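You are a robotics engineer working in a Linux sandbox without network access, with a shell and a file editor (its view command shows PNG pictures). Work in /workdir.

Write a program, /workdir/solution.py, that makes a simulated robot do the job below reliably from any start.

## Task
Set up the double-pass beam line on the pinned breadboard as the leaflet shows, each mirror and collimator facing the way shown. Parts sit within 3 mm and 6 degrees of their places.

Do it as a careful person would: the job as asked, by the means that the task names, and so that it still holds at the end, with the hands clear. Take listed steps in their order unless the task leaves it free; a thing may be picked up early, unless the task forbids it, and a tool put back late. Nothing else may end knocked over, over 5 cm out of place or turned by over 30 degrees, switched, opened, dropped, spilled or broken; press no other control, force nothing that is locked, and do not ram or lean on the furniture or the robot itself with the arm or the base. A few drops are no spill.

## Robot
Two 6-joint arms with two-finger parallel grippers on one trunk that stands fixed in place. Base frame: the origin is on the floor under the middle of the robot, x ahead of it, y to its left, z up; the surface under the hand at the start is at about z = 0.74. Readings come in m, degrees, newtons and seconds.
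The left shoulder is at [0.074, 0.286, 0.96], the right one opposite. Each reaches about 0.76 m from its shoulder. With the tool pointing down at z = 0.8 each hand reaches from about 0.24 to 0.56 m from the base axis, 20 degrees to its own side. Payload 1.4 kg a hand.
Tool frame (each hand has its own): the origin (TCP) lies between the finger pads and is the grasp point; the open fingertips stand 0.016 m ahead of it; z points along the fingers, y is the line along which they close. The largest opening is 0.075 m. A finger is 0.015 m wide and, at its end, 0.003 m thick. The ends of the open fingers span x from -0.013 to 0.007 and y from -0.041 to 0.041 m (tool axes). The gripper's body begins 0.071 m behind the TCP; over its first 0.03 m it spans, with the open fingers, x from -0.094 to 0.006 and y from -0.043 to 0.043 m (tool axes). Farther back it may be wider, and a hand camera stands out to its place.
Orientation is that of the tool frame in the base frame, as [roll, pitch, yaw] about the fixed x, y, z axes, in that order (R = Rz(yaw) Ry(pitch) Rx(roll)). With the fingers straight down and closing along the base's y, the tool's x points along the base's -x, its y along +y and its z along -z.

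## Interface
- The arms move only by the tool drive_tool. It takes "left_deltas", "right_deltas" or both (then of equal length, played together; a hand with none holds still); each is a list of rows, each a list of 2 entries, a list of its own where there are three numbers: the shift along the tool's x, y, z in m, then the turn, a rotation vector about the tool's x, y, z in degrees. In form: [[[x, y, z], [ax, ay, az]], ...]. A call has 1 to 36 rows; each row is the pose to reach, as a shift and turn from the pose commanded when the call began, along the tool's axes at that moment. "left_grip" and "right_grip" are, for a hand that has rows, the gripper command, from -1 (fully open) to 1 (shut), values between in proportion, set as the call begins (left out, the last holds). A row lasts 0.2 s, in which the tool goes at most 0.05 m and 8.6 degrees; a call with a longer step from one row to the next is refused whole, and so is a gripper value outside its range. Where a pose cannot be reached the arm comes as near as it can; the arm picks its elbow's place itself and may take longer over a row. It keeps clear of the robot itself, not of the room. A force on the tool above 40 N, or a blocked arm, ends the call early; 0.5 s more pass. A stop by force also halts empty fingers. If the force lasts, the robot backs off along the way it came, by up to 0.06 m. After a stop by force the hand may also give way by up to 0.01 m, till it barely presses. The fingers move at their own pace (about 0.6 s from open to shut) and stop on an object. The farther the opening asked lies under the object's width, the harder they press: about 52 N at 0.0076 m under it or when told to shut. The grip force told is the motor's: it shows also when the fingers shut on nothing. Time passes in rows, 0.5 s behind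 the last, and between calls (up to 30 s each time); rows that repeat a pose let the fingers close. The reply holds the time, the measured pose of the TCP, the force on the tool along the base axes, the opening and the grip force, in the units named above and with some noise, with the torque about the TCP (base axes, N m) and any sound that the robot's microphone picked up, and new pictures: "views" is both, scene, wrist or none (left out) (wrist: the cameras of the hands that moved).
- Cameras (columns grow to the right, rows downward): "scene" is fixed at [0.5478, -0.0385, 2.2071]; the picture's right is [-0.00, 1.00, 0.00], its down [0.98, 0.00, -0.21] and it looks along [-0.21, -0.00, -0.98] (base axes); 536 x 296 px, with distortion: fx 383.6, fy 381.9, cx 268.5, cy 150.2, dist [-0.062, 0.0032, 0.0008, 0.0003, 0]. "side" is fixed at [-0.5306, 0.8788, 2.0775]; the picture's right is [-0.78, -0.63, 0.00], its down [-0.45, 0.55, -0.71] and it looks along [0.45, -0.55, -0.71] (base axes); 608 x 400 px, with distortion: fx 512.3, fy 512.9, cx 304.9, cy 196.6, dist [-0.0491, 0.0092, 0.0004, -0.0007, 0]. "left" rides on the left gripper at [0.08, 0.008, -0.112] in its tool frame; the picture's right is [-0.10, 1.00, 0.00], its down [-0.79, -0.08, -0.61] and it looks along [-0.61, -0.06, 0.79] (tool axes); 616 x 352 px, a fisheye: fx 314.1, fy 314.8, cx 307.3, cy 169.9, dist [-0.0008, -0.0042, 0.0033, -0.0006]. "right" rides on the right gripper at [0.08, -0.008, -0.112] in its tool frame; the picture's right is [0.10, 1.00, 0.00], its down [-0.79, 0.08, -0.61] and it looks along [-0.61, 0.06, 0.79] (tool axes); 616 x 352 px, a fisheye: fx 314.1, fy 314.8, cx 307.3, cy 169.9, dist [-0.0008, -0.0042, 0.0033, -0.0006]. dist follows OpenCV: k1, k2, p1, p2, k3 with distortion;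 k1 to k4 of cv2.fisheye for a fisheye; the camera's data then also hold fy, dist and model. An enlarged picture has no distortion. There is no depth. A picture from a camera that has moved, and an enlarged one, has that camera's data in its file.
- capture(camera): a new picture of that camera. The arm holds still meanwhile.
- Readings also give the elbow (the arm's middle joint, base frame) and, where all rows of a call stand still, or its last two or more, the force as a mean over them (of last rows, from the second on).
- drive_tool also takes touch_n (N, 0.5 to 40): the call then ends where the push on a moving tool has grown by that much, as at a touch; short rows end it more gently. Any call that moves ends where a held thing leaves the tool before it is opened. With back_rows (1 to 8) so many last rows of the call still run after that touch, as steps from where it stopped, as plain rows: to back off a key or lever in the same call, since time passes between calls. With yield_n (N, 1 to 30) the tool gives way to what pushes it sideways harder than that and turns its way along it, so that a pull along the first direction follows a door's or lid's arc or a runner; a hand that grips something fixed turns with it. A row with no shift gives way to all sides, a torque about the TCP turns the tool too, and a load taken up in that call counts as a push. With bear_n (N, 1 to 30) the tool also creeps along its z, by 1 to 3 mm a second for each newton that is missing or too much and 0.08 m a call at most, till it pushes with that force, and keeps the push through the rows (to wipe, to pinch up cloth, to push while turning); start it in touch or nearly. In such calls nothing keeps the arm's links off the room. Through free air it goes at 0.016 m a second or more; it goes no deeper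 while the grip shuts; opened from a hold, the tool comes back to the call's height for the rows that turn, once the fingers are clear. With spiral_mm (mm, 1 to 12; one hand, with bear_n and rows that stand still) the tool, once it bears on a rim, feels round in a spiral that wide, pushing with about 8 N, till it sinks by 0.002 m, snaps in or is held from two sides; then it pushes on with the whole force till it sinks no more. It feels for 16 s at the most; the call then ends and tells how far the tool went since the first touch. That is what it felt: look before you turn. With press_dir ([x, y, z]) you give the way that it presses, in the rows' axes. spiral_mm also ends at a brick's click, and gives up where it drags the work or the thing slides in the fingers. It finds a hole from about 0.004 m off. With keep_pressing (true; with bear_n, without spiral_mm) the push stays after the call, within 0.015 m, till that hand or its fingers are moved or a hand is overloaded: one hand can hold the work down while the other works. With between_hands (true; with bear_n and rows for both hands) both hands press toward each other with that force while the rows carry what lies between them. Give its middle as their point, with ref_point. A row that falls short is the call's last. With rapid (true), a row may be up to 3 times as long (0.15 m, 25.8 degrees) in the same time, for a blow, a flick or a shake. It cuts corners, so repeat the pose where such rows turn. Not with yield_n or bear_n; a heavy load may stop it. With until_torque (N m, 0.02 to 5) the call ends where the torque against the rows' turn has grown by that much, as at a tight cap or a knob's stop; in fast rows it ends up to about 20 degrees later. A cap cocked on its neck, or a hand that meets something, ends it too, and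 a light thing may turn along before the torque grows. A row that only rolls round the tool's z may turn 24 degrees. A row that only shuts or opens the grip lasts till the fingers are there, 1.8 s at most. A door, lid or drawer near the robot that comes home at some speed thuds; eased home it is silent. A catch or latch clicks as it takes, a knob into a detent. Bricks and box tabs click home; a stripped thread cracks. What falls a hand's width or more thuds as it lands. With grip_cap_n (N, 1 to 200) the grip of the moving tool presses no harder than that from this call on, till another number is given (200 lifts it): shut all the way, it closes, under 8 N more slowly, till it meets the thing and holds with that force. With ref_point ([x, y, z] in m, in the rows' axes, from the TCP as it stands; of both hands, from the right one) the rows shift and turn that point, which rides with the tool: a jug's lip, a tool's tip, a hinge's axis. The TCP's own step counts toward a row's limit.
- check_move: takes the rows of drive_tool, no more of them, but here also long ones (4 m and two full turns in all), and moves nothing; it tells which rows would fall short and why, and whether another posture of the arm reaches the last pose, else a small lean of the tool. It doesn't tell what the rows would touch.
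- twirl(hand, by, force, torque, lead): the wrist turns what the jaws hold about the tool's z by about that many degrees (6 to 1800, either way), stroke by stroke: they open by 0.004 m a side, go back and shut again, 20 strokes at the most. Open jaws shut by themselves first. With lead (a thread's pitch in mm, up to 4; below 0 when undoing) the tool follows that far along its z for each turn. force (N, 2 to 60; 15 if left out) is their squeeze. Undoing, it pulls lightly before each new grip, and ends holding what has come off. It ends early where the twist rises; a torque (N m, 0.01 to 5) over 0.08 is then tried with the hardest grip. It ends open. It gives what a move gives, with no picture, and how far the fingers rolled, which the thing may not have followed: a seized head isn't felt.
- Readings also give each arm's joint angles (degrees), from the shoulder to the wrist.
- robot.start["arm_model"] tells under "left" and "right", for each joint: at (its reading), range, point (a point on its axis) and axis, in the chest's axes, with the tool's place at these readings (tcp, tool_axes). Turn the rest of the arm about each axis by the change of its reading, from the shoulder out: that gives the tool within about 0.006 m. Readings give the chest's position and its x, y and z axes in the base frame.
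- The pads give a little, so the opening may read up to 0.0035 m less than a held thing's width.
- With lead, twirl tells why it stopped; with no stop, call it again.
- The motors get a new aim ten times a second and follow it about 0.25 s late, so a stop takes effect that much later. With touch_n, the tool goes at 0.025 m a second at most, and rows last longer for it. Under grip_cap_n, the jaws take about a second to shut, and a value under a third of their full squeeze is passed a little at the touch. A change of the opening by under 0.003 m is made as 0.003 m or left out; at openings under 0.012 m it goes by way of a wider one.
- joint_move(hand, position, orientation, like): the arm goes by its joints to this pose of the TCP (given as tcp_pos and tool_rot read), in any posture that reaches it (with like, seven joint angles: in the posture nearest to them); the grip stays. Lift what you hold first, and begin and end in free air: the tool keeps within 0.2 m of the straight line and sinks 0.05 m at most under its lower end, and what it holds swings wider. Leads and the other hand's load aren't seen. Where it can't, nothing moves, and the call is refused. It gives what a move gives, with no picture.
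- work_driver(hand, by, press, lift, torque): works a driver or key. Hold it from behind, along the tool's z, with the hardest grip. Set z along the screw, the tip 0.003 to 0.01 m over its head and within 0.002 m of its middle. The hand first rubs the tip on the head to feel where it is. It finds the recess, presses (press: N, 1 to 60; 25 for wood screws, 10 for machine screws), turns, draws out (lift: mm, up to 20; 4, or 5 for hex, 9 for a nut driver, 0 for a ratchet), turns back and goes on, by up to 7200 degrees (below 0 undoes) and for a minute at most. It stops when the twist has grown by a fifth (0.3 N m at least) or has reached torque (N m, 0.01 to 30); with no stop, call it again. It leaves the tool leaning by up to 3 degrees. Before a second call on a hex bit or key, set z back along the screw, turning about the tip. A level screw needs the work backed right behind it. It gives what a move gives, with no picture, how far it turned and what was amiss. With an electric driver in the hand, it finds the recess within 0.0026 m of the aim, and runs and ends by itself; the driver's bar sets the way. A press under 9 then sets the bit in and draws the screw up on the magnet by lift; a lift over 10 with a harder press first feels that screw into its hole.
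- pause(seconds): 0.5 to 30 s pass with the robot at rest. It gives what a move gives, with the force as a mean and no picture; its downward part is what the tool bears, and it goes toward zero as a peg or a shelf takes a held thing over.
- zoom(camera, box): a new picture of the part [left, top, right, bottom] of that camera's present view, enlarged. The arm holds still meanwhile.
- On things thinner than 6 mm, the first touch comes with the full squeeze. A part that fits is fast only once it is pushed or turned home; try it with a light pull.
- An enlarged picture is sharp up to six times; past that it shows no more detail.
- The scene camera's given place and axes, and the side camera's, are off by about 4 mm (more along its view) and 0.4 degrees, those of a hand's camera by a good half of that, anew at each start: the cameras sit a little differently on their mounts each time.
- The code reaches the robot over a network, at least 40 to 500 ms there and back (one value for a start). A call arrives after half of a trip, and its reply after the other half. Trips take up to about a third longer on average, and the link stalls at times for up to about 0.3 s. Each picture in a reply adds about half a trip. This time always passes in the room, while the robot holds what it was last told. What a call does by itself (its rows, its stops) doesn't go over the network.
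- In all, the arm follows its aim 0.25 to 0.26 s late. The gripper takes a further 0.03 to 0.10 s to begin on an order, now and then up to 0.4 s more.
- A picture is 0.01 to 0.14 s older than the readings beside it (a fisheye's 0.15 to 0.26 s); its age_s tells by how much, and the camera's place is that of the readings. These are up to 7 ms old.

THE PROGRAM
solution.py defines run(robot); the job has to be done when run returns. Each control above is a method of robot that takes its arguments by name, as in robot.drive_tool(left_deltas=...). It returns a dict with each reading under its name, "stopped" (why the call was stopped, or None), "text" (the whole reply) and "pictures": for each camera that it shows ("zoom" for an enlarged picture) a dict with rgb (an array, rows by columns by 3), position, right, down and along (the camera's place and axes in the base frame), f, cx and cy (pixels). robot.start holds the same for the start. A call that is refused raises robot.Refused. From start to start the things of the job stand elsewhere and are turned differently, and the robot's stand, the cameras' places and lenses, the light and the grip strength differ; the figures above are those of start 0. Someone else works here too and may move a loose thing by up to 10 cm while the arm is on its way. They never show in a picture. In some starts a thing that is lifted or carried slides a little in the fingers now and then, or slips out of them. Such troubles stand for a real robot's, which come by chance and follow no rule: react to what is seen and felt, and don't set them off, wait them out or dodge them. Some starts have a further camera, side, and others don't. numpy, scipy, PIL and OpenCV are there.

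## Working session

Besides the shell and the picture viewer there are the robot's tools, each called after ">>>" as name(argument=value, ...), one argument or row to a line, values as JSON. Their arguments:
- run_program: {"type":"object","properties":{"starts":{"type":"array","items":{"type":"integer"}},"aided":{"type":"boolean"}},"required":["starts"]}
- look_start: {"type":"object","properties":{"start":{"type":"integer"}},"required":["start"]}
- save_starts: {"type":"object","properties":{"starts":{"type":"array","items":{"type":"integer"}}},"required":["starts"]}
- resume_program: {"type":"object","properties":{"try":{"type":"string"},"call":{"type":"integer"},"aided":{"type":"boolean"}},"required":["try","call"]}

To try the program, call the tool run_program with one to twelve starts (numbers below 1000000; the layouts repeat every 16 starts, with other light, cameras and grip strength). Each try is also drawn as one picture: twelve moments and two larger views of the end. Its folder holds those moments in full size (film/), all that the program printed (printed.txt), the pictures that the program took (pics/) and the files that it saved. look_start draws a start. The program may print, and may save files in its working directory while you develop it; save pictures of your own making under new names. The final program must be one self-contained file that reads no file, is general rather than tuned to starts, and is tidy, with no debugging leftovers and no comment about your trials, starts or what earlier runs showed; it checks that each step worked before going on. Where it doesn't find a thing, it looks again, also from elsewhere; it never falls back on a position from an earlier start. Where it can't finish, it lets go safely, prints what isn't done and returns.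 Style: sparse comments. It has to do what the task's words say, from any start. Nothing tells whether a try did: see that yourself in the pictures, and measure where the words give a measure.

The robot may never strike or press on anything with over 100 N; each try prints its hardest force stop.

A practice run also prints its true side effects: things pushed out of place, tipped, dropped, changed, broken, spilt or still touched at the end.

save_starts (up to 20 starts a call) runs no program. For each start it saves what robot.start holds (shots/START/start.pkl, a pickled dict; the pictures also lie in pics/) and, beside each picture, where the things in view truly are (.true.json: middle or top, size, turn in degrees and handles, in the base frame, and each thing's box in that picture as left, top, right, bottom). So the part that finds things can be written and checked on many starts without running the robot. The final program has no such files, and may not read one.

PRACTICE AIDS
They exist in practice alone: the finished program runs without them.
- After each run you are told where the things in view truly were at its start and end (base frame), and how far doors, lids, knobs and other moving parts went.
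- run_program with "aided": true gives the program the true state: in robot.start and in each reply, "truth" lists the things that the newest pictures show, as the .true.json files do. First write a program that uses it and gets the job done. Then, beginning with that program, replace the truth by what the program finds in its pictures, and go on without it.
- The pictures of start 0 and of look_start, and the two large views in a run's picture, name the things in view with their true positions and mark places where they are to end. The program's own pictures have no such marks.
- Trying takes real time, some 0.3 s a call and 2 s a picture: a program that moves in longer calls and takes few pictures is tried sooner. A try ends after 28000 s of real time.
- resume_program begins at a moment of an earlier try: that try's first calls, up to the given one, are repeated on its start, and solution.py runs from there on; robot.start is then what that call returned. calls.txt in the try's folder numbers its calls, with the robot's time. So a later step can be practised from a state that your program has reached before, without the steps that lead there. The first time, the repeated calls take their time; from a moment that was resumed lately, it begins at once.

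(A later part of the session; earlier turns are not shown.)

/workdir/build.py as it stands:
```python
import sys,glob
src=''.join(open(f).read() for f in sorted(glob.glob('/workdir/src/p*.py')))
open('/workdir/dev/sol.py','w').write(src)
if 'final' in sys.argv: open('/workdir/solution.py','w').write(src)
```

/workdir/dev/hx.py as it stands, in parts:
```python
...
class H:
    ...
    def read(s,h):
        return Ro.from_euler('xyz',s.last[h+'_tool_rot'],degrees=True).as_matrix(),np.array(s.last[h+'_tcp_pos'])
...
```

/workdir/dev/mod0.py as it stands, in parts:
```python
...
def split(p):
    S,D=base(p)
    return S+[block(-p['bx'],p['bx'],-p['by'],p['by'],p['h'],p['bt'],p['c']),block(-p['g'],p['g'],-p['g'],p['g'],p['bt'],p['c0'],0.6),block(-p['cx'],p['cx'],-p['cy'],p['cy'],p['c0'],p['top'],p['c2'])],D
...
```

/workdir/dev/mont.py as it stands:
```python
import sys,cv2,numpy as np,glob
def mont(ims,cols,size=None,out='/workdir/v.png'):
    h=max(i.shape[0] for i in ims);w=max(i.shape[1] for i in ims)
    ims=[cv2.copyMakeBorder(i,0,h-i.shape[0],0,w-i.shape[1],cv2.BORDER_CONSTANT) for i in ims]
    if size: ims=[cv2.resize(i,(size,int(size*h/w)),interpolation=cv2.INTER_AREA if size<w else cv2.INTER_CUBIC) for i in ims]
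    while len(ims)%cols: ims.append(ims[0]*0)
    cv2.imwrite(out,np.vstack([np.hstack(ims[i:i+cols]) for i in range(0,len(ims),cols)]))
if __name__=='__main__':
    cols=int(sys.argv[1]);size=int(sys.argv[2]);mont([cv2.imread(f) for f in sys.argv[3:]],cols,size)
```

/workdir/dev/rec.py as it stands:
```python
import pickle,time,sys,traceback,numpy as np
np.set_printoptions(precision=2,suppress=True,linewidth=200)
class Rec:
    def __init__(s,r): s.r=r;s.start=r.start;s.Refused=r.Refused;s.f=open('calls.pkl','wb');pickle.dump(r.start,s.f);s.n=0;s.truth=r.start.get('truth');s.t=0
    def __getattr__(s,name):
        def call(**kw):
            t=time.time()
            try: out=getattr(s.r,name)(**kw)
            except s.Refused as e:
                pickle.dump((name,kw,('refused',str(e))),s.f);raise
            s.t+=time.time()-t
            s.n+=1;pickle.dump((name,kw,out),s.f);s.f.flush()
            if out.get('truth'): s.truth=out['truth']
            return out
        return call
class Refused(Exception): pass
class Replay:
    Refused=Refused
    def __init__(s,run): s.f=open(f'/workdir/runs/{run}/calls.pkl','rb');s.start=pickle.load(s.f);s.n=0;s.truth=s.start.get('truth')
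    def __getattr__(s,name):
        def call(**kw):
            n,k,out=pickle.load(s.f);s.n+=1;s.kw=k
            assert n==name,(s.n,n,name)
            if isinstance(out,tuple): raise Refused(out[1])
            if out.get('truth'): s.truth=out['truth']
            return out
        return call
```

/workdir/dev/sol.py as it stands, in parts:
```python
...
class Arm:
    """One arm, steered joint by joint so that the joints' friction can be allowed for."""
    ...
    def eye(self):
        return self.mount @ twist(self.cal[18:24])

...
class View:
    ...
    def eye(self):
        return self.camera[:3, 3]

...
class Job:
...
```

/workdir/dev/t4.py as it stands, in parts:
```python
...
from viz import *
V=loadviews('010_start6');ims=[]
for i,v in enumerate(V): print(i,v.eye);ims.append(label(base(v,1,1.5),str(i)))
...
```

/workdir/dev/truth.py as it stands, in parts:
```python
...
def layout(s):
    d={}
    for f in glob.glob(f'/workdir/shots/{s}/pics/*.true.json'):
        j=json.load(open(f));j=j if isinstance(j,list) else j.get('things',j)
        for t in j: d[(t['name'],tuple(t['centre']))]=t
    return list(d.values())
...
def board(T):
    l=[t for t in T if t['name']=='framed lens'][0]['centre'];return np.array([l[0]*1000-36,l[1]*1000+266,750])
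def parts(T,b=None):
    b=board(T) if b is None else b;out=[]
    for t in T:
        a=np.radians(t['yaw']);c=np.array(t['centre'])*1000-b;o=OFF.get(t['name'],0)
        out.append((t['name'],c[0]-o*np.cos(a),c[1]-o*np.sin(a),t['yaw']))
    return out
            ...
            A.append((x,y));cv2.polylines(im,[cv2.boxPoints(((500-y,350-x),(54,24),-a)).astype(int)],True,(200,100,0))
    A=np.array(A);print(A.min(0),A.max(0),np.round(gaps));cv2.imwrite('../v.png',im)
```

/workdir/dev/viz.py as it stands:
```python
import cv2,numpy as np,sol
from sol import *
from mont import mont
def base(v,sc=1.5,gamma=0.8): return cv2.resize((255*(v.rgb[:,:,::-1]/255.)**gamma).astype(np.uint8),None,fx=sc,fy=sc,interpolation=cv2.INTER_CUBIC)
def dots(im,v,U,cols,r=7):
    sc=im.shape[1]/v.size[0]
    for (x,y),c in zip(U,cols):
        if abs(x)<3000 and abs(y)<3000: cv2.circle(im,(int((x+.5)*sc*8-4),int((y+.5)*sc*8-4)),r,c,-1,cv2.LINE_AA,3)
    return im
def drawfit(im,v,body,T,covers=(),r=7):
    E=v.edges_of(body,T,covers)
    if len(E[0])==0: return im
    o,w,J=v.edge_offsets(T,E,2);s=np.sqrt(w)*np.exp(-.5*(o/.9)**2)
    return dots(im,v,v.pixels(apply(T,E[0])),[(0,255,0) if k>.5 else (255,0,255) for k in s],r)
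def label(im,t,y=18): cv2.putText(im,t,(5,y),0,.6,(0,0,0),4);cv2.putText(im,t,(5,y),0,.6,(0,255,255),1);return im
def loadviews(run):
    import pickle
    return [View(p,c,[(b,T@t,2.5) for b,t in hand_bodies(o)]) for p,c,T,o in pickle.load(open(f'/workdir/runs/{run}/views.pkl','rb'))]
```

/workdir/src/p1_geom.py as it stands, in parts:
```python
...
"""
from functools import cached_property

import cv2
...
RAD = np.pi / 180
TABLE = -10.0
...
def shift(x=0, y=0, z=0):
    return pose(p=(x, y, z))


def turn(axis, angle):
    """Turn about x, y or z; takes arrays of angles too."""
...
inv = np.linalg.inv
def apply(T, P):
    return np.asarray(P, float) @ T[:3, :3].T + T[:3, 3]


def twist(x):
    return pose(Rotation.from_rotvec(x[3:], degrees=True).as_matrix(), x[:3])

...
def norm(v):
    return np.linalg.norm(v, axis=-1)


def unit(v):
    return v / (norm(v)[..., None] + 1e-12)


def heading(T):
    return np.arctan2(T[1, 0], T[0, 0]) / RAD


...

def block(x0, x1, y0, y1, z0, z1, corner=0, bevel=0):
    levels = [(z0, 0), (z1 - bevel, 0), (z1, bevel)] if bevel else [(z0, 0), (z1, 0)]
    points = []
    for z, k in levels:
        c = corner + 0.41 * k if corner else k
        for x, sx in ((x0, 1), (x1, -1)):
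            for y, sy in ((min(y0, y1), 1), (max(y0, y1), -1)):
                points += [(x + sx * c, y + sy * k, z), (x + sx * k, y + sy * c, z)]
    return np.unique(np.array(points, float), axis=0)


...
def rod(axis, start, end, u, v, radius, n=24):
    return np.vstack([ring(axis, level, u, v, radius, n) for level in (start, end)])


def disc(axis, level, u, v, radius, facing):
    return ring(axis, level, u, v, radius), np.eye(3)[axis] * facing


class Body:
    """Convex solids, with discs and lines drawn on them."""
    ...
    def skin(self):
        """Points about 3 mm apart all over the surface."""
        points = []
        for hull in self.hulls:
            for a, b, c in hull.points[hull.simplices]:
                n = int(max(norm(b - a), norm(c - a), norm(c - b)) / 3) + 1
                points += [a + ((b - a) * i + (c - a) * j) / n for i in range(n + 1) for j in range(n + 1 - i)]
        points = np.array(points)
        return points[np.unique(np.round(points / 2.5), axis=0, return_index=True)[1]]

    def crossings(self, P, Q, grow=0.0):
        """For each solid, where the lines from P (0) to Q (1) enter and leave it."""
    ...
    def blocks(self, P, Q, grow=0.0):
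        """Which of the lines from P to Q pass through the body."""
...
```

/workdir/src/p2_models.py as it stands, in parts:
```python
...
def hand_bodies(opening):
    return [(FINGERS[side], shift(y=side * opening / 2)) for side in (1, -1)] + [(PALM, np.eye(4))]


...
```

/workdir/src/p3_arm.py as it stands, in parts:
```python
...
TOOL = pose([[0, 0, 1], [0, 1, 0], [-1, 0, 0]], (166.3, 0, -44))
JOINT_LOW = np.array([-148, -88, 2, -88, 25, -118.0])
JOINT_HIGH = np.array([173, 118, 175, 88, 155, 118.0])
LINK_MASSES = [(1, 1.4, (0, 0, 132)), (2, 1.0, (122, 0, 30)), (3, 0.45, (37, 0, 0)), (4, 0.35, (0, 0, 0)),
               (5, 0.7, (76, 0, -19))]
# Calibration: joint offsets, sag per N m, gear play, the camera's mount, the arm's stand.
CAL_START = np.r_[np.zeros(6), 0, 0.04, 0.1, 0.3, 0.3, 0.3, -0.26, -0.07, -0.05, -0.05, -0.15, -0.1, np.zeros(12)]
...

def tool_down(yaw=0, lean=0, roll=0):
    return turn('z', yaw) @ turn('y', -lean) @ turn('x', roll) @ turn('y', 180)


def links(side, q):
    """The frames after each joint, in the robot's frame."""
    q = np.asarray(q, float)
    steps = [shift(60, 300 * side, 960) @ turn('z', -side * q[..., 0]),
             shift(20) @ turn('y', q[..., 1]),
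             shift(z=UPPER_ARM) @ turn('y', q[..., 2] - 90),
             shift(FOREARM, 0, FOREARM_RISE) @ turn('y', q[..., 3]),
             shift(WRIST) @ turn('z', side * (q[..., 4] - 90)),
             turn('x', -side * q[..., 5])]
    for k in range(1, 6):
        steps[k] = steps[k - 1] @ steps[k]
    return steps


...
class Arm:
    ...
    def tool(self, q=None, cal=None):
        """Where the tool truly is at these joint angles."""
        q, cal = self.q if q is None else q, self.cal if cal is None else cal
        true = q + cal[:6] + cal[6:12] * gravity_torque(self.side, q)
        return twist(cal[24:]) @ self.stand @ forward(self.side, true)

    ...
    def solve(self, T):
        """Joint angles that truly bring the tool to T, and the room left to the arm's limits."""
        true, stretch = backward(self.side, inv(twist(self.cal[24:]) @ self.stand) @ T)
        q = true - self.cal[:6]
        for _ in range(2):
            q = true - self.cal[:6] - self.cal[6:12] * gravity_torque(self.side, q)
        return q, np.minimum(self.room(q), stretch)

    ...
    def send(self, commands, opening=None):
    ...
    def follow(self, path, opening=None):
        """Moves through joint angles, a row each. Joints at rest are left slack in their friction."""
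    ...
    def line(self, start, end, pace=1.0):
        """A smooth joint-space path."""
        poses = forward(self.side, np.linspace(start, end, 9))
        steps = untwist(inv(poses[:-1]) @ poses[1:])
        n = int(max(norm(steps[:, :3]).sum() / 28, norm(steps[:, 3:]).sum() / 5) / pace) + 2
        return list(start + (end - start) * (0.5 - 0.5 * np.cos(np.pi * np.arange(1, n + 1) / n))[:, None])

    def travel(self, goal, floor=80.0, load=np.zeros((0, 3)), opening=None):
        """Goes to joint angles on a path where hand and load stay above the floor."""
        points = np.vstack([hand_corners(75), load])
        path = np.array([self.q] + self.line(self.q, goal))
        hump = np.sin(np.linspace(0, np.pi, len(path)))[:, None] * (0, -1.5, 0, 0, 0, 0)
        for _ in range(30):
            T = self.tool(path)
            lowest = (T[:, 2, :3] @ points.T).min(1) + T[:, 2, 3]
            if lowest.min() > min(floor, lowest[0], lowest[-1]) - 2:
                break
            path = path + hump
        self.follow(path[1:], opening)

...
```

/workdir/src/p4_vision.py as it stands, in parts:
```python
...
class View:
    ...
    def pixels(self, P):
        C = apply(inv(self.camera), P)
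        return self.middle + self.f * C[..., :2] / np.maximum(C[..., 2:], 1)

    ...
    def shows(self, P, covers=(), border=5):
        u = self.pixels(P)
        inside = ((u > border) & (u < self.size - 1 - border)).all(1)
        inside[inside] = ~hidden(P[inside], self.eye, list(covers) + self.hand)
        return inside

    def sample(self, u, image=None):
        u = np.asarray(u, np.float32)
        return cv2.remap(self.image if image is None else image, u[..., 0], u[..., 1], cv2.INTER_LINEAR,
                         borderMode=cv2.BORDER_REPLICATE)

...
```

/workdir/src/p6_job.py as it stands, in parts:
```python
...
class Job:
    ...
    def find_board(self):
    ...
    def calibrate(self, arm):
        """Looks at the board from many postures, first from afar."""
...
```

View /workdir/v.png

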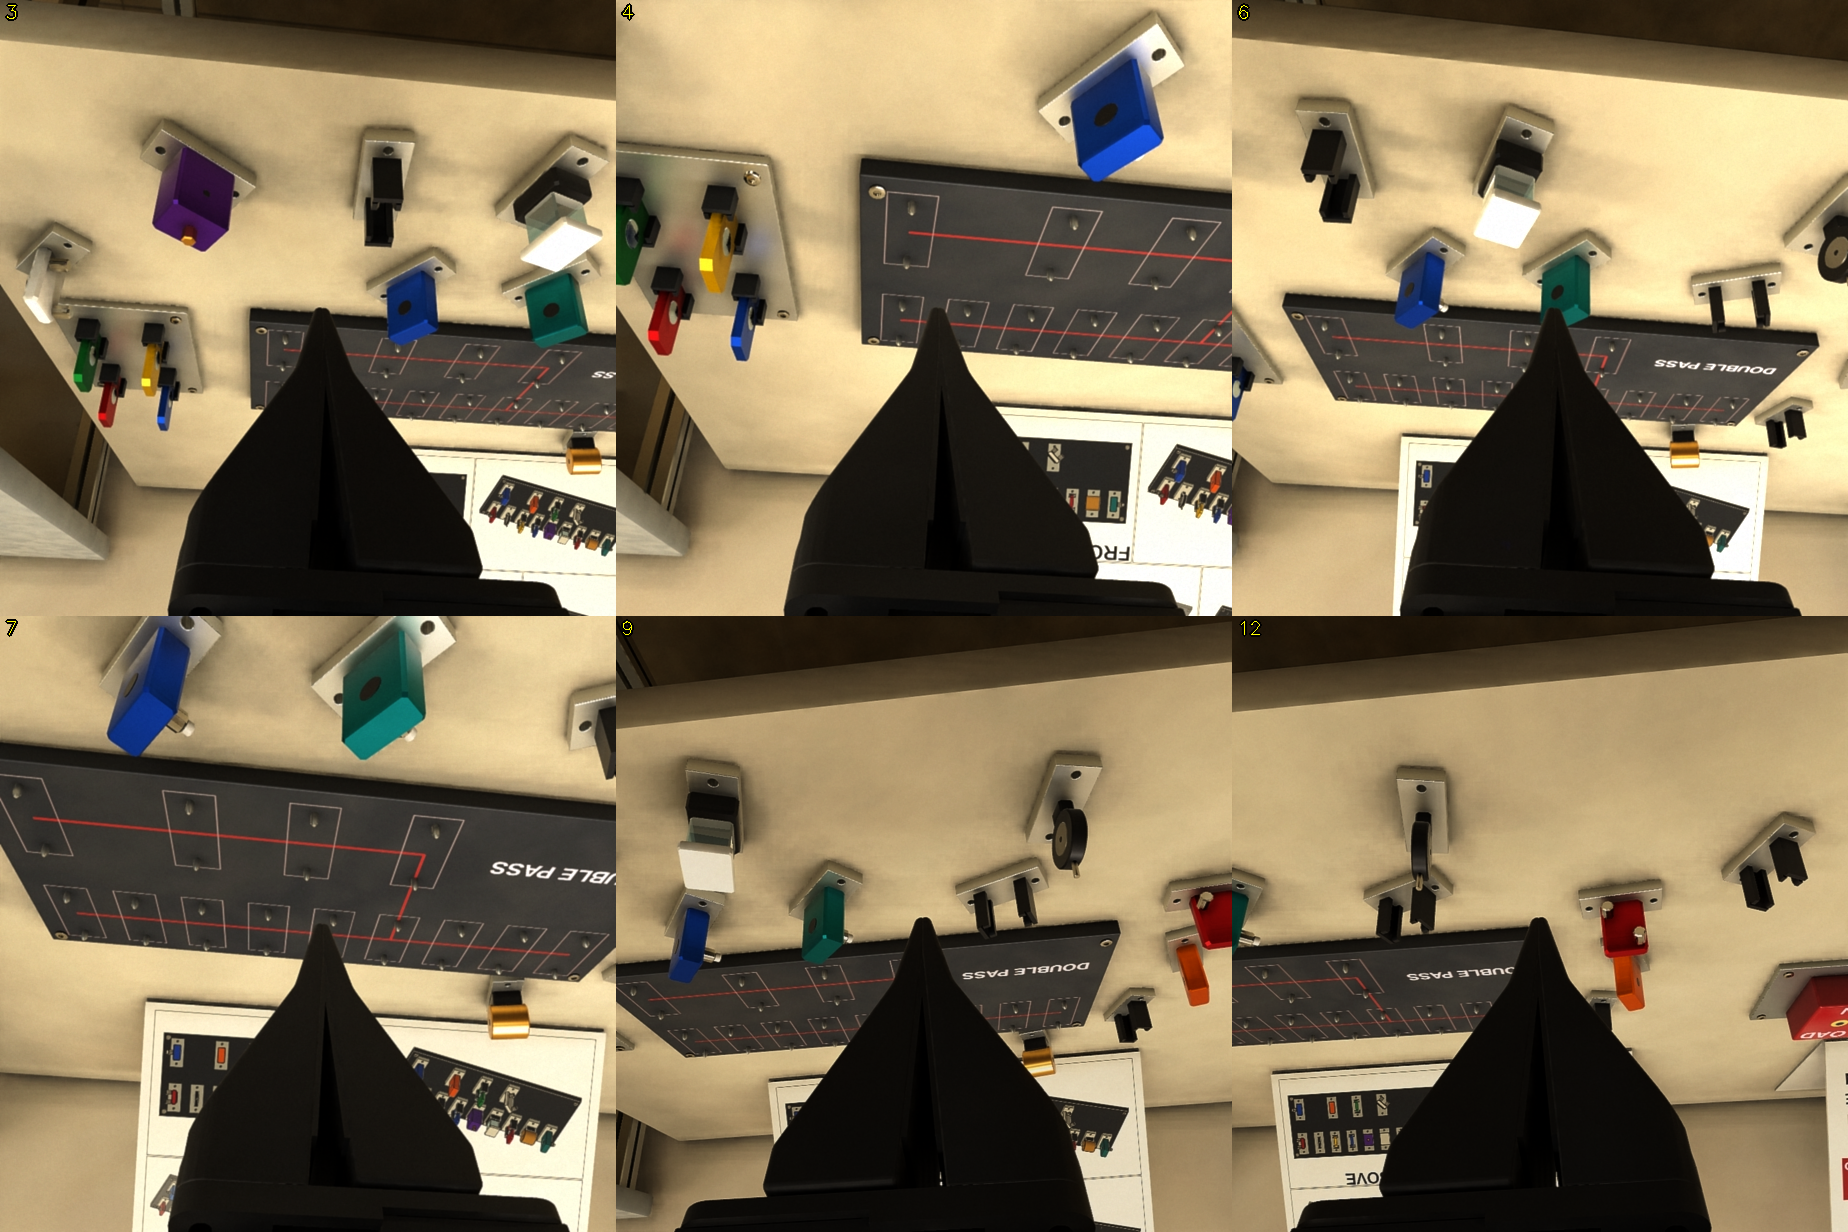

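```bash
cd /workdir/dev; cat > t5.py <<'E'
from rec import *
from viz import *
V=loadviews('010_start6')
def tri(obs):
    A=np.zeros((3,3));b=np.zeros(3)
    for i,u in obs:
        v=V[i];d=v.camera[:3,:3]@unit(np.r_[(np.array(u)-v.middle)/v.f,1]);M=np.eye(3)-np.outer(d,d);A+=M;b+=M@v.eye
    return np.linalg.solve(A,b)
a=tri([(6,(171,436)),(7,(147,384)),(9,(154,464)),(12,(40,457))]);b=tri([(6,(536,455)),(7,(603,415)),(9,(523,434))]);print(a,b,norm(a-b))
r=Replay('010_start6');j=Job(r);W=[];lk=Arm.look
def look(s,*a,**k):
    v=lk(s,*a,**k);W.append((v,s,s.read.copy(),s.strain.copy()));return v
Arm.look=look
j.find_board();j.calibrate(j.arms[0]);arm=j.arms[0]
for v,s,rd,st in W:
    if s is arm:
        T=arm.tool(rd+arm.cal[12:18]*st);v.camera=T@arm.eye;v.hand=[(bb,T@t,3) for bb,t in hand_bodies(0)];V.append(v)
yaw=np.degrees(np.arctan2(*(b-a)[:2]*(-1,1)));L=shift(*(a+b)/2)@turn('z',yaw);print(yaw)
y,z=np.meshgrid(np.arange(240,-240,-.5),np.arange(340,-20,-.5))
def warp(t):
    P=apply(L@turn('y',t),np.stack([0*y,y,z],-1));out=[]
    for v in V:
        m=v.shows(P[::4,::4].reshape(-1,3)).reshape(P[::4,::4].shape[:2])
        if m.mean()>.15: im=v.sample(v.pixels(P));m=cv2.resize(m.astype(np.uint8),y.shape[::-1],interpolation=0)>0;out.append(np.where(m[...,None],im/np.percentile(im[m],90),np.nan))
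    return np.array(out)
import warnings;warnings.simplefilter('ignore')
sc={t:np.nanmean(np.nanstd(warp(t)[:,300:660,100:860],0)) for t in (16,19,22,25,28,31)};print(sc)
im=(np.nan_to_num(np.nanmedian(warp(min(sc,key=sc.get)),0))**2*235).clip(0,255).astype(np.uint8)[:,:,::-1].copy()
for k in range(-200,201,50): cv2.line(im,((240-k)*2,0),((240-k)*2,720),(0,200,0));cv2.putText(im,str(k),((240-k)*2,712),0,.5,(0,0,255))
for k in range(0,340,50): cv2.line(im,(0,(340-k)*2),(960,(340-k)*2),(0,200,0));cv2.putText(im,str(k),(0,(340-k)*2),0,.5,(0,0,255))
cv2.imwrite('../v.png',cv2.resize(im,None,fx=1.5,fy=1.5,interpolation=cv2.INTER_CUBIC))
E
python3 t5.py
```

```text
[ 191.77 -145.73  -10.1 ] [181.98 274.83 -10.11] 420.6767513641521
1.333812541695263
{16: np.float32(0.054745514), 19: np.float32(0.046959694), 22: np.float32(0.039042667), 25: np.float32(0.03365883), 28: np.float32(0.036936957), 31: np.float32(0.045310777)}
```

View /workdir/v.png

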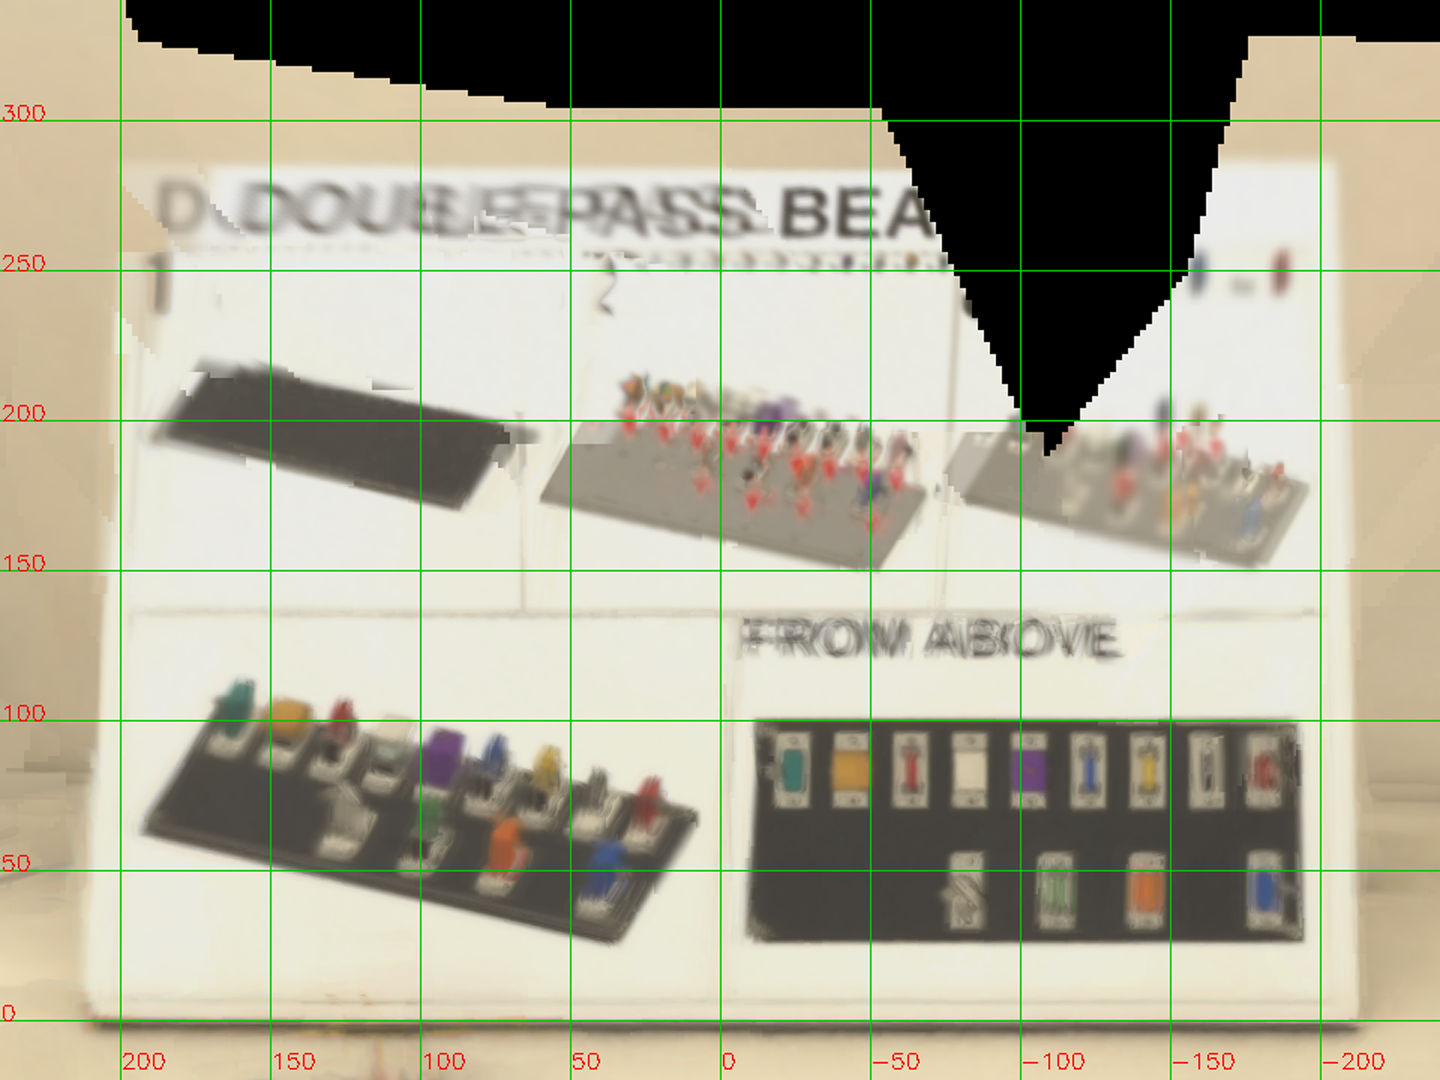

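```bash
cd /workdir/src; cat > p2_models.py <<'E'
# ---------------------------------------------------------------- the hand, the bench and the parts

def finger_piece(*levels):
    return np.array([(x, y, z) for z, far, thick in levels for x in (7.5, far) for y in (0, thick)], float)


FINGER_PIECES = [finger_piece((16, -5, 2.5), (-12, -31, 6.5)),
                 finger_piece((-12, -31, 6.5), (-34, -54, 15.5)),
                 finger_piece((-34, -54, 15.5), (-45, -94, 20), (-55, -94, 24), (-71, -94, 24))]
FINGERS = {side: Body([piece * (1, side, 1) for piece in FINGER_PIECES]) for side in (1, -1)}
PALM = Body([block(-94, 9, -52, 52, -101, -68), block(-80, -8, -36, 36, -200, -101)])
CAMERA = Body([block(62, 102, -26, 26, -138, -94), block(-8, 80, -16, 16, -160, -110)])


def hand_bodies(opening):
    return [(FINGERS[side], shift(y=side * opening / 2)) for side in (1, -1)] + [(PALM, np.eye(4))]


@cache
def hand_points(opening):
    points = [apply(T, np.vstack([body.corners, thin_out(body.skin, 20)]))
              for body, T in hand_bodies(opening) + [(CAMERA, np.eye(4))]]
    return np.vstack(points)


# The leaflet's plan: what stands where, and how it is turned.
FAR_ROW = ['input collimator', 'isolator', 'holder', 'splitter', 'modulator', 'holder', 'holder', 'iris', 'end mirror']
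STATIONS = [(name, shift(43, 168 - 42 * k) @ turn('z', -90)) for k, name in enumerate(FAR_ROW)] + [
    ('folding mirror', shift(-43, 42) @ turn('z', -90)), ('holder', shift(-43, -21) @ turn('z', -90)),
    ('shutter', shift(-43, -84) @ turn('z', -90)), ('output collimator', shift(-43, -168) @ turn('z', 90))]
PINNED = len(STATIONS)
HOLDER_OF = {'red frame': 2, 'blue frame': 5, 'yellow frame': 6, 'green frame': 10}
STATIONS += [(name, STATIONS[k][1] @ shift(z=8)) for name, k in HOLDER_OF.items()]
BEAM = [((43, 166), (43, -166)), ((-43, 40), (-43, -166)), ((40, 42), (-40, 42))]
PIN_HEIGHT, POST_HEIGHT, RACK_FLOOR = 7.4, 26.0, -4.0


def board_lines():
    lines = [(a, b, Body.RED_LINE) for a, b in BEAM]
    for _, T in STATIONS[:PINNED]:
        x, y = T[:2, 3]
        for s in (1, -1):
            lines.append(((x - 26, y + s * 12.86), (x + 26, y + s * 12.86), Body.LINE))
            lines.append(((x + s * 27.86, y - 11), (x + s * 27.86, y + 11), Body.LINE))
    return lines


BOARD = Body([block(-79, 79, -194, 194, TABLE, 0)], lines=board_lines(), step=3.5)
BENCH = Body([block(-255, 410, -365, 400, -60, TABLE)])
# Kept clear of: the bench, the board with its pins, the cable kit at its left, the wall.
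FIXTURES = Body([block(-2000, 2000, -2000, 2000, -500, TABLE), block(-79, 79, -194, 194, TABLE, PIN_HEIGHT),
                 block(0, 140, 385, 1200, TABLE, 45), block(-260, 0, 405, 1200, TABLE, 5),
                 block(-400, 600, -1500, -440, TABLE, 60), block(400, 900, -2000, 2000, TABLE, 2000)])
LEAFLET_SLOPE = 28
LEAFLET_PICTURES = [[(-193, 27), (-10, 27), (-10, 102), (-193, 102)], [(192, 62), (36, 26), (7, 68), (165, 102)]]


def leaflet_stand(half_width):
    return Body([np.array([(x, y, z) for y in (-half_width, half_width)
                           for x, z in ((0, 0), (140, 265), (200, 265), (200, 0))], float)])


class Kind:
    """A kind of part: its painted solids, and the pairs of faces (direction, from, to) it can be held by."""

    def __init__(self, solids, discs, pinches, twofold=True, base=True):
        if base:
            solids = solids + [(block(-12, 12, -27, 27, 0, 8), 'metal')]
            discs = discs + [disc(2, 8, 0, s * 21.5, 2.5, 1) for s in (1, -1)]
        self.body = Body([points for points, _ in solids], discs)
        self.paints, self.pinches, self.twofold = [paint for _, paint in solids], pinches, twofold

    @cached_property
    def grasps(self):
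        """Tool poses in the part's frame, with the widths held and a cost for each."""
        grid = np.arange(-50.0, 51)
        x, z = np.meshgrid(grid, grid)
        inside = np.minimum(np.minimum(7.5 - x, 16 - z), (x + 5 + 0.93 * (16 - z)) * 0.73)
        pad, bulk = ((inside > 2) & (z > -14)).astype(np.float32), (inside > -3).astype(np.float32)
        found = []
        for direction, low, high, price in self.pinches:
            A = turn('z', direction - 90) @ shift(0, (low + high) / 2, 25)
            P, Q = (apply(A, np.stack([x, 0 * x + y, z], -1)) for y in (-50, 50))
            spans = list(self.body.crossings(P, Q))
            front = np.max([np.where(a < b, 50 - 100 * a, -50) for a, b in spans], 0) - (high - low) / 2
            back = np.max([np.where(a < b, 100 * b - 50, -50) for a, b in spans], 0) - (high - low) / 2
            maps = np.float32([(abs(front) < 0.35) & (abs(back) < 0.35), np.maximum(front, back) > 0.5,
                               np.maximum(front, back) > -(high - low) / 2])
            for yaw, lean in product((0, 180), range(-174, 181, 6)):
                R = tool_down(yaw, lean)
                M = R[:3:2, :3:2]
                face, knobs, matter = (cv2.warpAffine(m, np.c_[M, 50 - M @ (50, 50)], (101, 101),
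                                                      flags=cv2.INTER_LINEAR | cv2.WARP_INVERSE_MAP) for m in maps)
                area, struck, covered = (cv2.filter2D(m, -1, k, borderType=cv2.BORDER_CONSTANT)
                                         for m, k in ((face, pad), (knobs, bulk), (matter, bulk)))
                cost = 2 * (1 - np.minimum(area, 160) / 160) ** 2 + covered / 900 + 0.004 * abs(x)
                cost[(struck > 0.5) | (area < 25) | (covered > 750)] = np.inf
                i = np.unravel_index(cost.argmin(), cost.shape)
                if np.isfinite(cost[i]):
                    found.append((A @ R @ shift(x[i], 0, z[i]), high - low, cost[i] + price))
        return [np.array(column) for column in zip(*found)]


def both_faces(level, height, radius):
    return [disc(0, s * (level + 0.2), 0, height, radius, s) for s in (1, -1)]


def square_pinches(x, y, price=0.2):
    return [(0, -x, x, 0), (90, -y, y, price)]


def collimator(paint):
    return Kind([(block(-7, 7, -15, 15, 8, 46, 1.5, 0.8), paint), (rod(0, -16, -7, 0, 30, 4, 12), None),
                 (rod(0, -20, -16, 0, 30, 2.7, 12), None)], [disc(0, 7.2, 0, 30, 5, 1)], square_pinches(7, 15), False)


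def mirror(paint, angle):
    solids = [(block(-4, 5, -14, 14, 8, 46, 2, 1.3), paint), (rod(0, -5.45, -4, 0, 30, 10.4, 32), None)]
    solids += [(rod(0, 5, 15.8, -9 * s, 30 + 11 * s, 4, 10), None) for s in (1, -1)]
    return Kind([(apply(turn('z', angle), points), colour) for points, colour in solids], [],
                [(angle, -5.45, 5, 0), (angle + 90, -14, 14, 0)], False)


def posts(foot, top):
    return [block(-7, 7, 13.55 * s, 17.3 * s, foot, top) for s in (1, -1)] + [
        block(*sorted((3.35 * k, 7 * k)), 9.5 * s, 13.55 * s, foot, top) for s in (1, -1) for k in (1, -1)]


def frame(paint):
    outline = [(-13, 0), (13, 0), (13, 44), (9, 48), (-9, 48), (-13, 44)]
    return Kind([(np.array([(x, *p) for x in (-3, 3) for p in outline], float), paint)], both_faces(3, 22, 7.3),
                square_pinches(3, 13, 0.5), base=False)


KINDS = {
    'input collimator': collimator('teal'),
    'output collimator': collimator('blue'),
    'end mirror': mirror('red', 0),
    'folding mirror': mirror('metal', 225),
    'shutter': Kind([(block(-6.5, 6.5, -15, 15, 8, 46, 1.3, 0.8), 'orange')], both_faces(6.5, 30, 3.5),
                    square_pinches(6.5, 15)),
    'modulator': Kind([(block(-12, 12, -15, 15, 8, 44, 1.5, 0.9), 'purple'), (rod(2, 44, 52, 0, 0, 3.4, 12), None)],
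                      both_faces(12, 30, 2), square_pinches(12, 15)),
    'isolator': Kind([(rod(0, -13.9, 13.9, 0, 30, 14, 32), 'gold'), (block(-11.3, 11.3, -12, 12, 8, 21, 1), 'black')],
                     both_faces(13.9, 30, 2.5), square_pinches(13.9, 14, 0.5)),
    'splitter': Kind([(block(-12, 12, -15, 15, 40, 44.6, 1.2), 'metal'), (block(-10, 10, -10, 10, 20, 40, 0.6), None),
                      (block(-11.5, 11.5, -15, 15, 8, 20, 1.5), 'black')], [], square_pinches(12, 15)),
    'iris': Kind([(rod(0, -3.4, 3.4, 0, 30, 15, 32), 'black'), (block(-3.4, 3.4, -6, 6, 8, 17, 0.8), 'black'),
                  (rod(2, 42, 54, 0, 0, 1.5, 8), None)], both_faces(3.4, 30, 8), square_pinches(3.4, 15, 1.5)),
    'holder': Kind([(points, 'black') for points in posts(8, 34)], [], square_pinches(7, 17.3)),
    **{name: frame(name.split()[0]) for name in HOLDER_OF},
}
RACK_POSTS = Body(posts(0, 16))


class Part:
    def __init__(self, name, T, score=1.0):
        self.name, self.kind, self.T, self.score = name, KINDS[name], T, score
        self.station, self.failures = None, 0

    @property
    def middle(self):
        return apply(self.T, self.kind.body.centre)


E
python3 - <<'E'
import re
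p='p1_geom.py';s=open(p).read()
s=s.replace("from functools import cached_property\n","from functools import cache, cached_property\nfrom itertools import product\n")
s=s.replace("""        points = np.array(points)
        return points[np.unique(np.round(points / 2.5), axis=0, return_index=True)[1]]
""","""        return thin_out(np.array(points), 2.5)

    def distance(self, P):
        \"\"\"A lower bound of the points' distance, negative inside.\"\"\"
        return np.min([(P @ planes[:, :3].T + planes[:, 3]).max(-1) for planes in self.planes], 0)
""")
s=s.replace("def block(x0","""def thin_out(points, gap):
    return points[np.unique(np.round(points / gap), axis=0, return_index=True)[1]]


def tool_down(yaw=0, lean=0, roll=0):
    return turn('z', yaw) @ turn('y', -lean) @ turn('x', roll) @ turn('y', 180)


def block(x0""")
s=s.replace("return np.asarray(P, float) @ T[:3, :3].T + T[:3, 3]","return np.asarray(P, float) @ T[:3, :3].T + T[:3, 3]\n\n\ndef apply_each(poses, P):\n    return P @ poses[:, :3, :3].transpose(0, 2, 1) + poses[:, None, :3, 3]")
open(p,'w').write(s)
p='p3_arm.py';s=open(p).read()
a=s.index("def tool_down");b=s.index("def links");s=s[:a]+s[b:]
a=s.index("    def travel(");b=s.index("    def look(")
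s=s[:a]+'''    def above(self, q, height):
        """Joint angles that hold the fingertips higher, by the shoulder and the wrist alone."""
        tip = np.array([0, 0, 16.0])
        goal, q, free = apply(self.tool(q), tip) + (0, 0, height), q.copy(), np.eye(6)[[1, 3]]
        for _ in range(3):
            here, *moved = apply_each(self.tool(np.vstack([q, q + 0.1 * free])), tip[None])[:, 0]
            q += np.linalg.lstsq((moved - here).T / 0.1, goal - here, rcond=None)[0] @ free
        return q

    def lower(self, q, height):
        """From above, comes straight down to these joint angles, every joint arriving from a fixed side."""
        top = self.above(q, height)
        back = top - ARRIVAL * BACK_OFF
        self.follow(self.line(self.q, back) + list(np.linspace(back, top, 6)[1:]) + self.line(top, q, 0.35))
        error = self.q - q
        self.lead[(ARRIVAL < 0).astype(int), range(6)] -= 0.6 * error * (abs(error) < 1)

    def rise(self, height):
        self.follow(self.line(self.q, self.above(self.q, height), 0.4))

    def grip(self, opening):
        self.send([self.command] * 2, opening)

'''+s[b:]
s=s.replace("# Calibration: joint","ARRIVAL, BACK_OFF = np.array([1, 1, 1, -1, 1, 1]), np.array([1, 1, 1, 1.5, 1.5, 1.5])\n# Calibration: joint")
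s=s.replace("JOINT_LOW = np.array([-148, -88, 2, -88, 25, -118.0])\nJOINT_HIGH = np.array([173, 118, 175, 88, 155, 118.0])","JOINT_LOW = np.array([-110, -45, 2, -88, 20, -118.0])\nJOINT_HIGH = np.array([110, 118, 170, 88, 160, 118.0])")
open(p,'w').write(s)
E
cat > p5_plan.py <<'E'
# ---------------------------------------------------------------- planning

CRUISE = 75.0


class Bench:
    """What is known to stand where, and which moves that leaves free."""

    def __init__(self, arms):
        self.arms, self.parts, self.rack = arms, [], []
        self.leaflet = (leaflet_stand(600), shift(150, 0, TABLE))

    def seated(self, station):
        return next((part for part in self.parts if part.station == station), None)

    def bodies(self, *skipped):
        return [(part.kind.body, part.T) for part in self.parts if part not in skipped] + [
            (RACK_POSTS, T) for T in self.rack]

    def covers(self, *skipped):
        return [(body, T, 1.5) for body, T in self.bodies(*skipped)]

    def gap(self, arm, poses, points):
        """How far points carried at these tool poses stay from the furniture and the robot's own stand."""
        P = apply_each(poses, points)
        stand, where = self.leaflet
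        gaps = [FIXTURES.distance(P), stand.distance(apply(inv(where), P)) - 5, apply(inv(arm.stand), P)[..., 0] - 140]
        return np.min(gaps, 0).min(-1)

    def hover(self, T, load=np.zeros((0, 3))):
        """How far to rise from a tool pose before moving sideways."""
        return max(CRUISE - apply(T, np.vstack([hand_points(40), load]))[:, 2].min(), 20)

    def spare(self, arm, part, where, k):
        """How much wider than the part the hand can open at a grasp; 0 if it does not fit there."""
        grasps, widths, _ = part.kind.grasps
        T = where @ grasps[k]
        if arm.room(arm.above(arm.solve(T)[0], self.hover(T) + 15)) < 3:
            return 0
        others = [apply(pose_, body.skin) for body, pose_ in self.bodies(part) if norm(pose_[:3, 3] - T[:3, 3]) < 220]
        clouds = [(apply(inv(T), np.vstack(others + [np.zeros((0, 3))])), 3.5),
                  (apply(inv(grasps[k]), part.kind.body.skin), 1.5)]
        down = -300 * T[2, :3]
        for spare in (16, 12, 8):
            opening = round(widths[k] + spare)
            hand = hand_bodies(opening) + [(CAMERA, np.eye(4))]
            if self.gap(arm, T[None], hand_points(opening))[0] > 1.5 and not any(
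                    body.blocks(P - at[:3, 3], P - at[:3, 3] + down, margin).any()
                    for body, at in hand for P, margin in clouds):
                return spare
        return 0

    def strain(self, arm, poses):
        """A cost for working at tool poses; infinite out of reach."""
        room = arm.solve(poses)[1]
        lean = np.arcsin(-poses[..., 2, 0]) / RAD
        cost = ((lean - 10) / 40) ** 2 + 3 * np.maximum(1 - room / 28, 0) ** 2
        return np.where((room > 6) & (poses[..., 2, 2] < -0.45), cost, np.inf)

    def cheapest(self, part, options, tries=60):
        """The best of options (cost, arm, grasp, places) whose hand fits at all its places."""
        best, known = None, {}
        for cost, arm, k, places in sorted(options, key=lambda o: o[0])[:tries]:
            if best and cost >= best[0]:
                break
            for where in places:
                key = (arm, k, where.tobytes())
                if key not in known:
                    known[key] = self.spare(arm, part, where, k)
                cost += {16: 0, 12: 0.2, 8: 0.8, 0: np.inf}[known[key]]
                if np.isinf(cost):
                    break
            if cost < (best[0] if best else np.inf):
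                best = (cost, arm, k, places[-1])
        return best

    def direct(self, part, start, goals):
        """The best single carry: cost, arm, grasp, goal."""
        grasps, _, prices = part.kind.grasps
        options = []
        for arm, goal in product(self.arms, goals):
            cost = prices + 0.5 * self.strain(arm, start @ grasps) + self.strain(arm, goal @ grasps)
            options += [(cost[k], arm, k, (start, goal)) for k in np.flatnonzero(np.isfinite(cost))]
        return self.cheapest(part, options)

    def free_spots(self, part):
        """Upright poses on the open bench, with a cost for being near other things."""
        spots = np.array(list(product(range(-200, 131, 15), range(-310, 341, 15), [TABLE])), float)
        gap = np.minimum(np.maximum(abs(spots[:, 0]) - 79, abs(spots[:, 1]) - 194),
                         self.leaflet[0].distance(apply(inv(self.leaflet[1]), spots)) - 30)
        for body, T in self.bodies(part):
            gap = np.minimum(gap, norm((spots - apply(T, body.centre))[:, :2]) - (45 if body is RACK_POSTS else 25))
        order = np.argsort(-gap)
        spots = thin_out(np.c_[spots, gap][order][gap[order] > 42] * (1, 1, 0, 1e-3), 55)
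        yaws = turn('z', np.arange(0, 180 if part.kind.twofold else 360, 22.5))
        return (np.array([shift(x, y, TABLE) @ R for x, y, _, _ in spots for R in yaws]).reshape(-1, 4, 4),
                np.repeat(np.maximum(65 - spots[:, 3] * 1e3, 0) / 40, len(yaws)))

    def usable(self, part, places):
        """For each arm, the costs of all grasps at the best of these places."""
        grasps, _, prices = part.kind.grasps
        costs = {}
        for arm in self.arms:
            cost = np.array([self.strain(arm, where @ grasps) for where in places])
            for i, k in np.argwhere(np.isfinite(cost)):
                cost[i, k] += {16: 0, 12: 0.2, 8: 0.8, 0: np.inf}[self.spare(arm, part, places[i], k)]
            costs[arm] = cost.min(0) + prices
        return costs

    def by_way_of(self, part, goals):
        """The first of two or more carries, to a spot on the bench from which the goal is easier."""
        grasps = part.kind.grasps[0]
        spots, crowding = self.free_spots(part)
        if not len(spots):
            return None
        onward = np.full(len(spots), 20.0)
        for arm, cost in self.usable(part, goals).items():
            k = np.flatnonzero(np.isfinite(cost))
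            if len(k):
                onward = np.minimum(onward, (cost[k] + self.strain(arm, spots[:, None] @ grasps[k])).min(1))
        way = norm(spots[:, :2, 3] - part.T[:2, 3]) + norm(spots[:, :2, 3] - goals[0][:2, 3])
        options = []
        for arm, cost in self.usable(part, [part.T]).items():
            for k in np.flatnonzero(np.isfinite(cost)):
                total = cost[k] + 0.5 * self.strain(arm, spots @ grasps[k]) + onward + crowding + way / 600
                options += [(total[i], arm, k, (spots[i],)) for i in np.argsort(total)[:25] if np.isfinite(total[i])]
        return self.cheapest(part, options, 200)

    def goals(self, station):
        name, T = STATIONS[station]
        return [T, T @ turn('z', 180)] if KINDS[name].twofold else [T]


E
cd ..; python3 build.py; cd dev; cat > t6.py <<'E'
import pickle,time,truth,sys
from sol import *
np.set_printoptions(precision=1,suppress=True,linewidth=170)
NAME={'shutter block':'shutter','splitter block':'splitter','iris mount':'iris','slotted holder':'holder','half-wave plate':'red frame','framed lens':'blue frame','quarter-wave plate':'yellow frame'}
def world(s):
    class R: start=pickle.load(open(f'../shots/{s}/start.pkl','rb'))
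    T=truth.layout(s);b=truth.board(T);arms=[Arm(R,n,shift(*-b)) for n in('right','left')];w=Bench(arms)
    for n,x,y,a in truth.parts(T)+[('green frame',-36,-314,-90)]:
        n=NAME.get(n,n);w.parts.append(Part(n,shift(x,y,RACK_FLOOR if 'frame' in n else TABLE)@turn('z',a)))
        if 'frame' in n:w.rack.append(w.parts[-1].T)
    w.leaflet=(leaflet_stand(210),shift(185,-20,TABLE));return w,b
def desc(w,part,o):
    c,arm,k,goal=o;G=part.kind.grasps;T=goal@G[0][k]
    return f"{arm.name[0]} c{c:.1f} lean{np.degrees(np.arcsin(-T[2,0])):.0f} w{G[1][k]:.0f} room{arm.solve(part.T@G[0][k])[1]:.0f}/{arm.solve(T)[1]:.0f}"
if __name__=='__main__':
  t=time.time()
  for n,k in KINDS.items(): G=k.grasps;print(n,len(G[0]),[(round(np.degrees(np.arcsin(-T[2,0]))),int(w),apply(T,(0,0,16)).round().astype(int).tolist(),round(float(c),1)) for T,w,c in zip(*G) if T[2,2]<-.5 and round(np.degrees(np.arcsin(-T[2,0])))in(0,36)][:4]) if 'frame' not in n or 'red' in n else 0
  print(time.time()-t)
  for s in map(int,sys.argv[1:]):
    w,b=world(s);t=time.time();n=0;out=[]
    for group in (range(9),range(9,13),range(13,17)):
        todo=list(group)
        while todo:
            O=[(w.direct(p,p.T,w.goals(k)),p,k) for k in todo for p in w.parts if p.name==STATIONS[k][0] and p.station is None];D=[o for o in O if o[0]]
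            n+=1
            if D:
                o,p,k=min(D,key=lambda o:o[0][0])
                if o[0]>4: out.append(f'{p.name}>{k} '+desc(w,p,o))
                p.T=o[3];p.station=k;todo.remove(k);continue
            for _,p,k in O:
                o=w.by_way_of(p,w.goals(k))
                if o: out.append(f'VIA {p.name} '+desc(w,p,o));p.T=o[3];break
            else: out.append('STUCK '+str([(p.name,k,(p.T[:2,3]+b[:2]).round().tolist(),round(heading(p.T))) for _,p,k in O]));break
            if n>40: out.append('LOOP');break
    print(s,b[:2],n,'carries',round(time.time()-t),'s','; '.join(out),flush=True)
E
python3 t6.py 0 6 10 9
```

```text
input collimator 176 [(0, 14, [0, 15, 29], 0.5), (36, 14, [0, 12, 18], 0.5), (0, 14, [0, -15, 29], 0.5), (36, 14, [0, -12, 18], 0.6)]
output collimator 176 [(0, 14, [0, 15, 29], 0.5), (36, 14, [0, 12, 18], 0.5), (0, 14, [0, -15, 29], 0.5), (36, 14, [0, -12, 18], 0.6)]
end mirror 139 [(36, 10, [0, 3, 31], 1.3), (0, 10, [0, 6, 25], 0.7), (0, 28, [-2, 0, 19], 0.5), (36, 28, [1, 0, 20], 0.4)]
folding mirror 130 [(36, 10, [2, -2, 31], 1.3), (0, 10, [4, -4, 25], 0.7), (0, 28, [1, 1, 19], 0.5), (36, 28, [-1, -1, 18], 0.4)]
shutter 177 [(0, 13, [0, 9, 33], 0.4), (36, 13, [0, 6, 31], 0.4), (0, 13, [0, 8, 30], 0.4), (36, 13, [0, -5, 31], 0.4)]
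modulator 216 [(0, 24, [0, 8, 31], 0.5), (36, 24, [0, 4, 30], 0.4), (0, 24, [0, 9, 26], 0.5), (36, 24, [0, -4, 30], 0.5)]
isolator 212 [(0, 27, [0, 8, 29], 0.4), (36, 27, [0, 5, 26], 0.4), (0, 27, [0, -8, 29], 0.4), (36, 27, [0, -5, 26], 0.4)]
splitter 214 [(0, 24, [0, -19, -7], 0.5), (36, 24, [0, 15, -5], 0.7), (0, 24, [0, 18, -7], 0.5), (36, 24, [0, 11, 24], 0.7)]
iris 160 [(0, 6, [0, -12, 17], 0.4), (36, 6, [0, 7, 25], 0.4), (0, 6, [0, 12, 17], 0.4), (36, 6, [0, -7, 25], 0.4)]
holder 163 [(0, 14, [0, -8, 11], 0.3), (36, 14, [0, -17, 17], 0.3), (0, 14, [0, 8, 11], 0.3), (36, 14, [0, 17, 17], 0.3)]
red frame 240 [(0, 6, [0, 7, 35], 0.4), (36, 6, [0, 5, 31], 0.3), (0, 6, [0, -8, 35], 0.4), (36, 6, [0, -5, 32], 0.3)]
16.19232749938965
0 [453. -60.] 19 carries 6 s VIA iris l c3.8 lean42 w7 room10/78; VIA end mirror l c2.0 lean6 w28 room70/83
6 [603. -60.] 48 carries 28 s VIA splitter r c21.3 lean18 w24 room84/60; VIA splitter l c21.1 lean12 w24 room51/48; VIA splitter l c21.1 lean12 w24 room48/48; VIA splitter l c21.1 lean12 w24 room48/48; VIA splitter l c21.1 lean12 w24 room48/48; VIA splitter l c21.1 lean12 w24 room48/48; VIA splitter l c21.1 lean12 w24 room48/48; VIA splitter l c21.1 lean12 w24 room48/48; VIA splitter l c21.1 lean12 w24 room48/48; VIA splitter l c21.1 lean12 w24 room48/48; VIA splitter l c21.1 lean12 w24 room48/48; VIA splitter l c21.1 lean12 w24 room48/48; VIA splitter l c21.1 lean12 w24 room48/48; VIA splitter l c21.1 lean12 w24 room48/48; VIA splitter l c21.1 lean12 w24 room48/48; VIA splitter l c21.1 lean12 w24 room48/48; VIA splitter l c21.1 lean12 w24 room48/48; VIA splitter l c21.1 lean12 w24 room48/48; VIA splitter l c21.1 lean12 w24 room48/48; VIA splitter l c21.1 lean12 w24 room48/48; VIA splitter l c21.1 lean12 w24 room48/48; VIA splitter l c21.1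 lean12 w24 room48/48; VIA splitter l c21.1 lean12 w24 room48/48; VIA splitter l c21.1 lean12 w24 room48/48; VIA splitter l c21.1 lean12 w24 room48/48; VIA splitter l c21.1 lean12 w24 room48/48; VIA splitter l c21.1 lean12 w24 room48/48; VIA splitter l c21.1 lean12 w24 room48/48; VIA splitter l c21.1 lean12 w24 room48/48; VIA splitter l c21.1 lean12 w24 room48/48; VIA splitter l c21.1 lean12 w24 room48/48; VIA splitter l c21.1 lean12 w24 room48/48; VIA splitter l c21.1 lean12 w24 room48/48; VIA splitter l c21.1 lean12 w24 room48/48; VIA splitter l c21.1 lean12 w24 room48/48; LOOP; VIA holder l c3.1 lean36 w14 room13/42; LOOP
10 [403.  40.] 18 carries 5 s VIA end mirror l c3.0 lean18 w10 room79/53
9 [553. -60.] 21 carries 5 s VIA splitter l c3.0 lean12 w24 room61/81; VIA modulator r c3.5 lean42 w30 room39/39; VIA holder l c1.8 lean12 w14 room67/54; VIA end mirror l c2.9 lean6 w28 room56/52; STUCK [('input collimator', 0, [761.0, 211.0], 162)]
```

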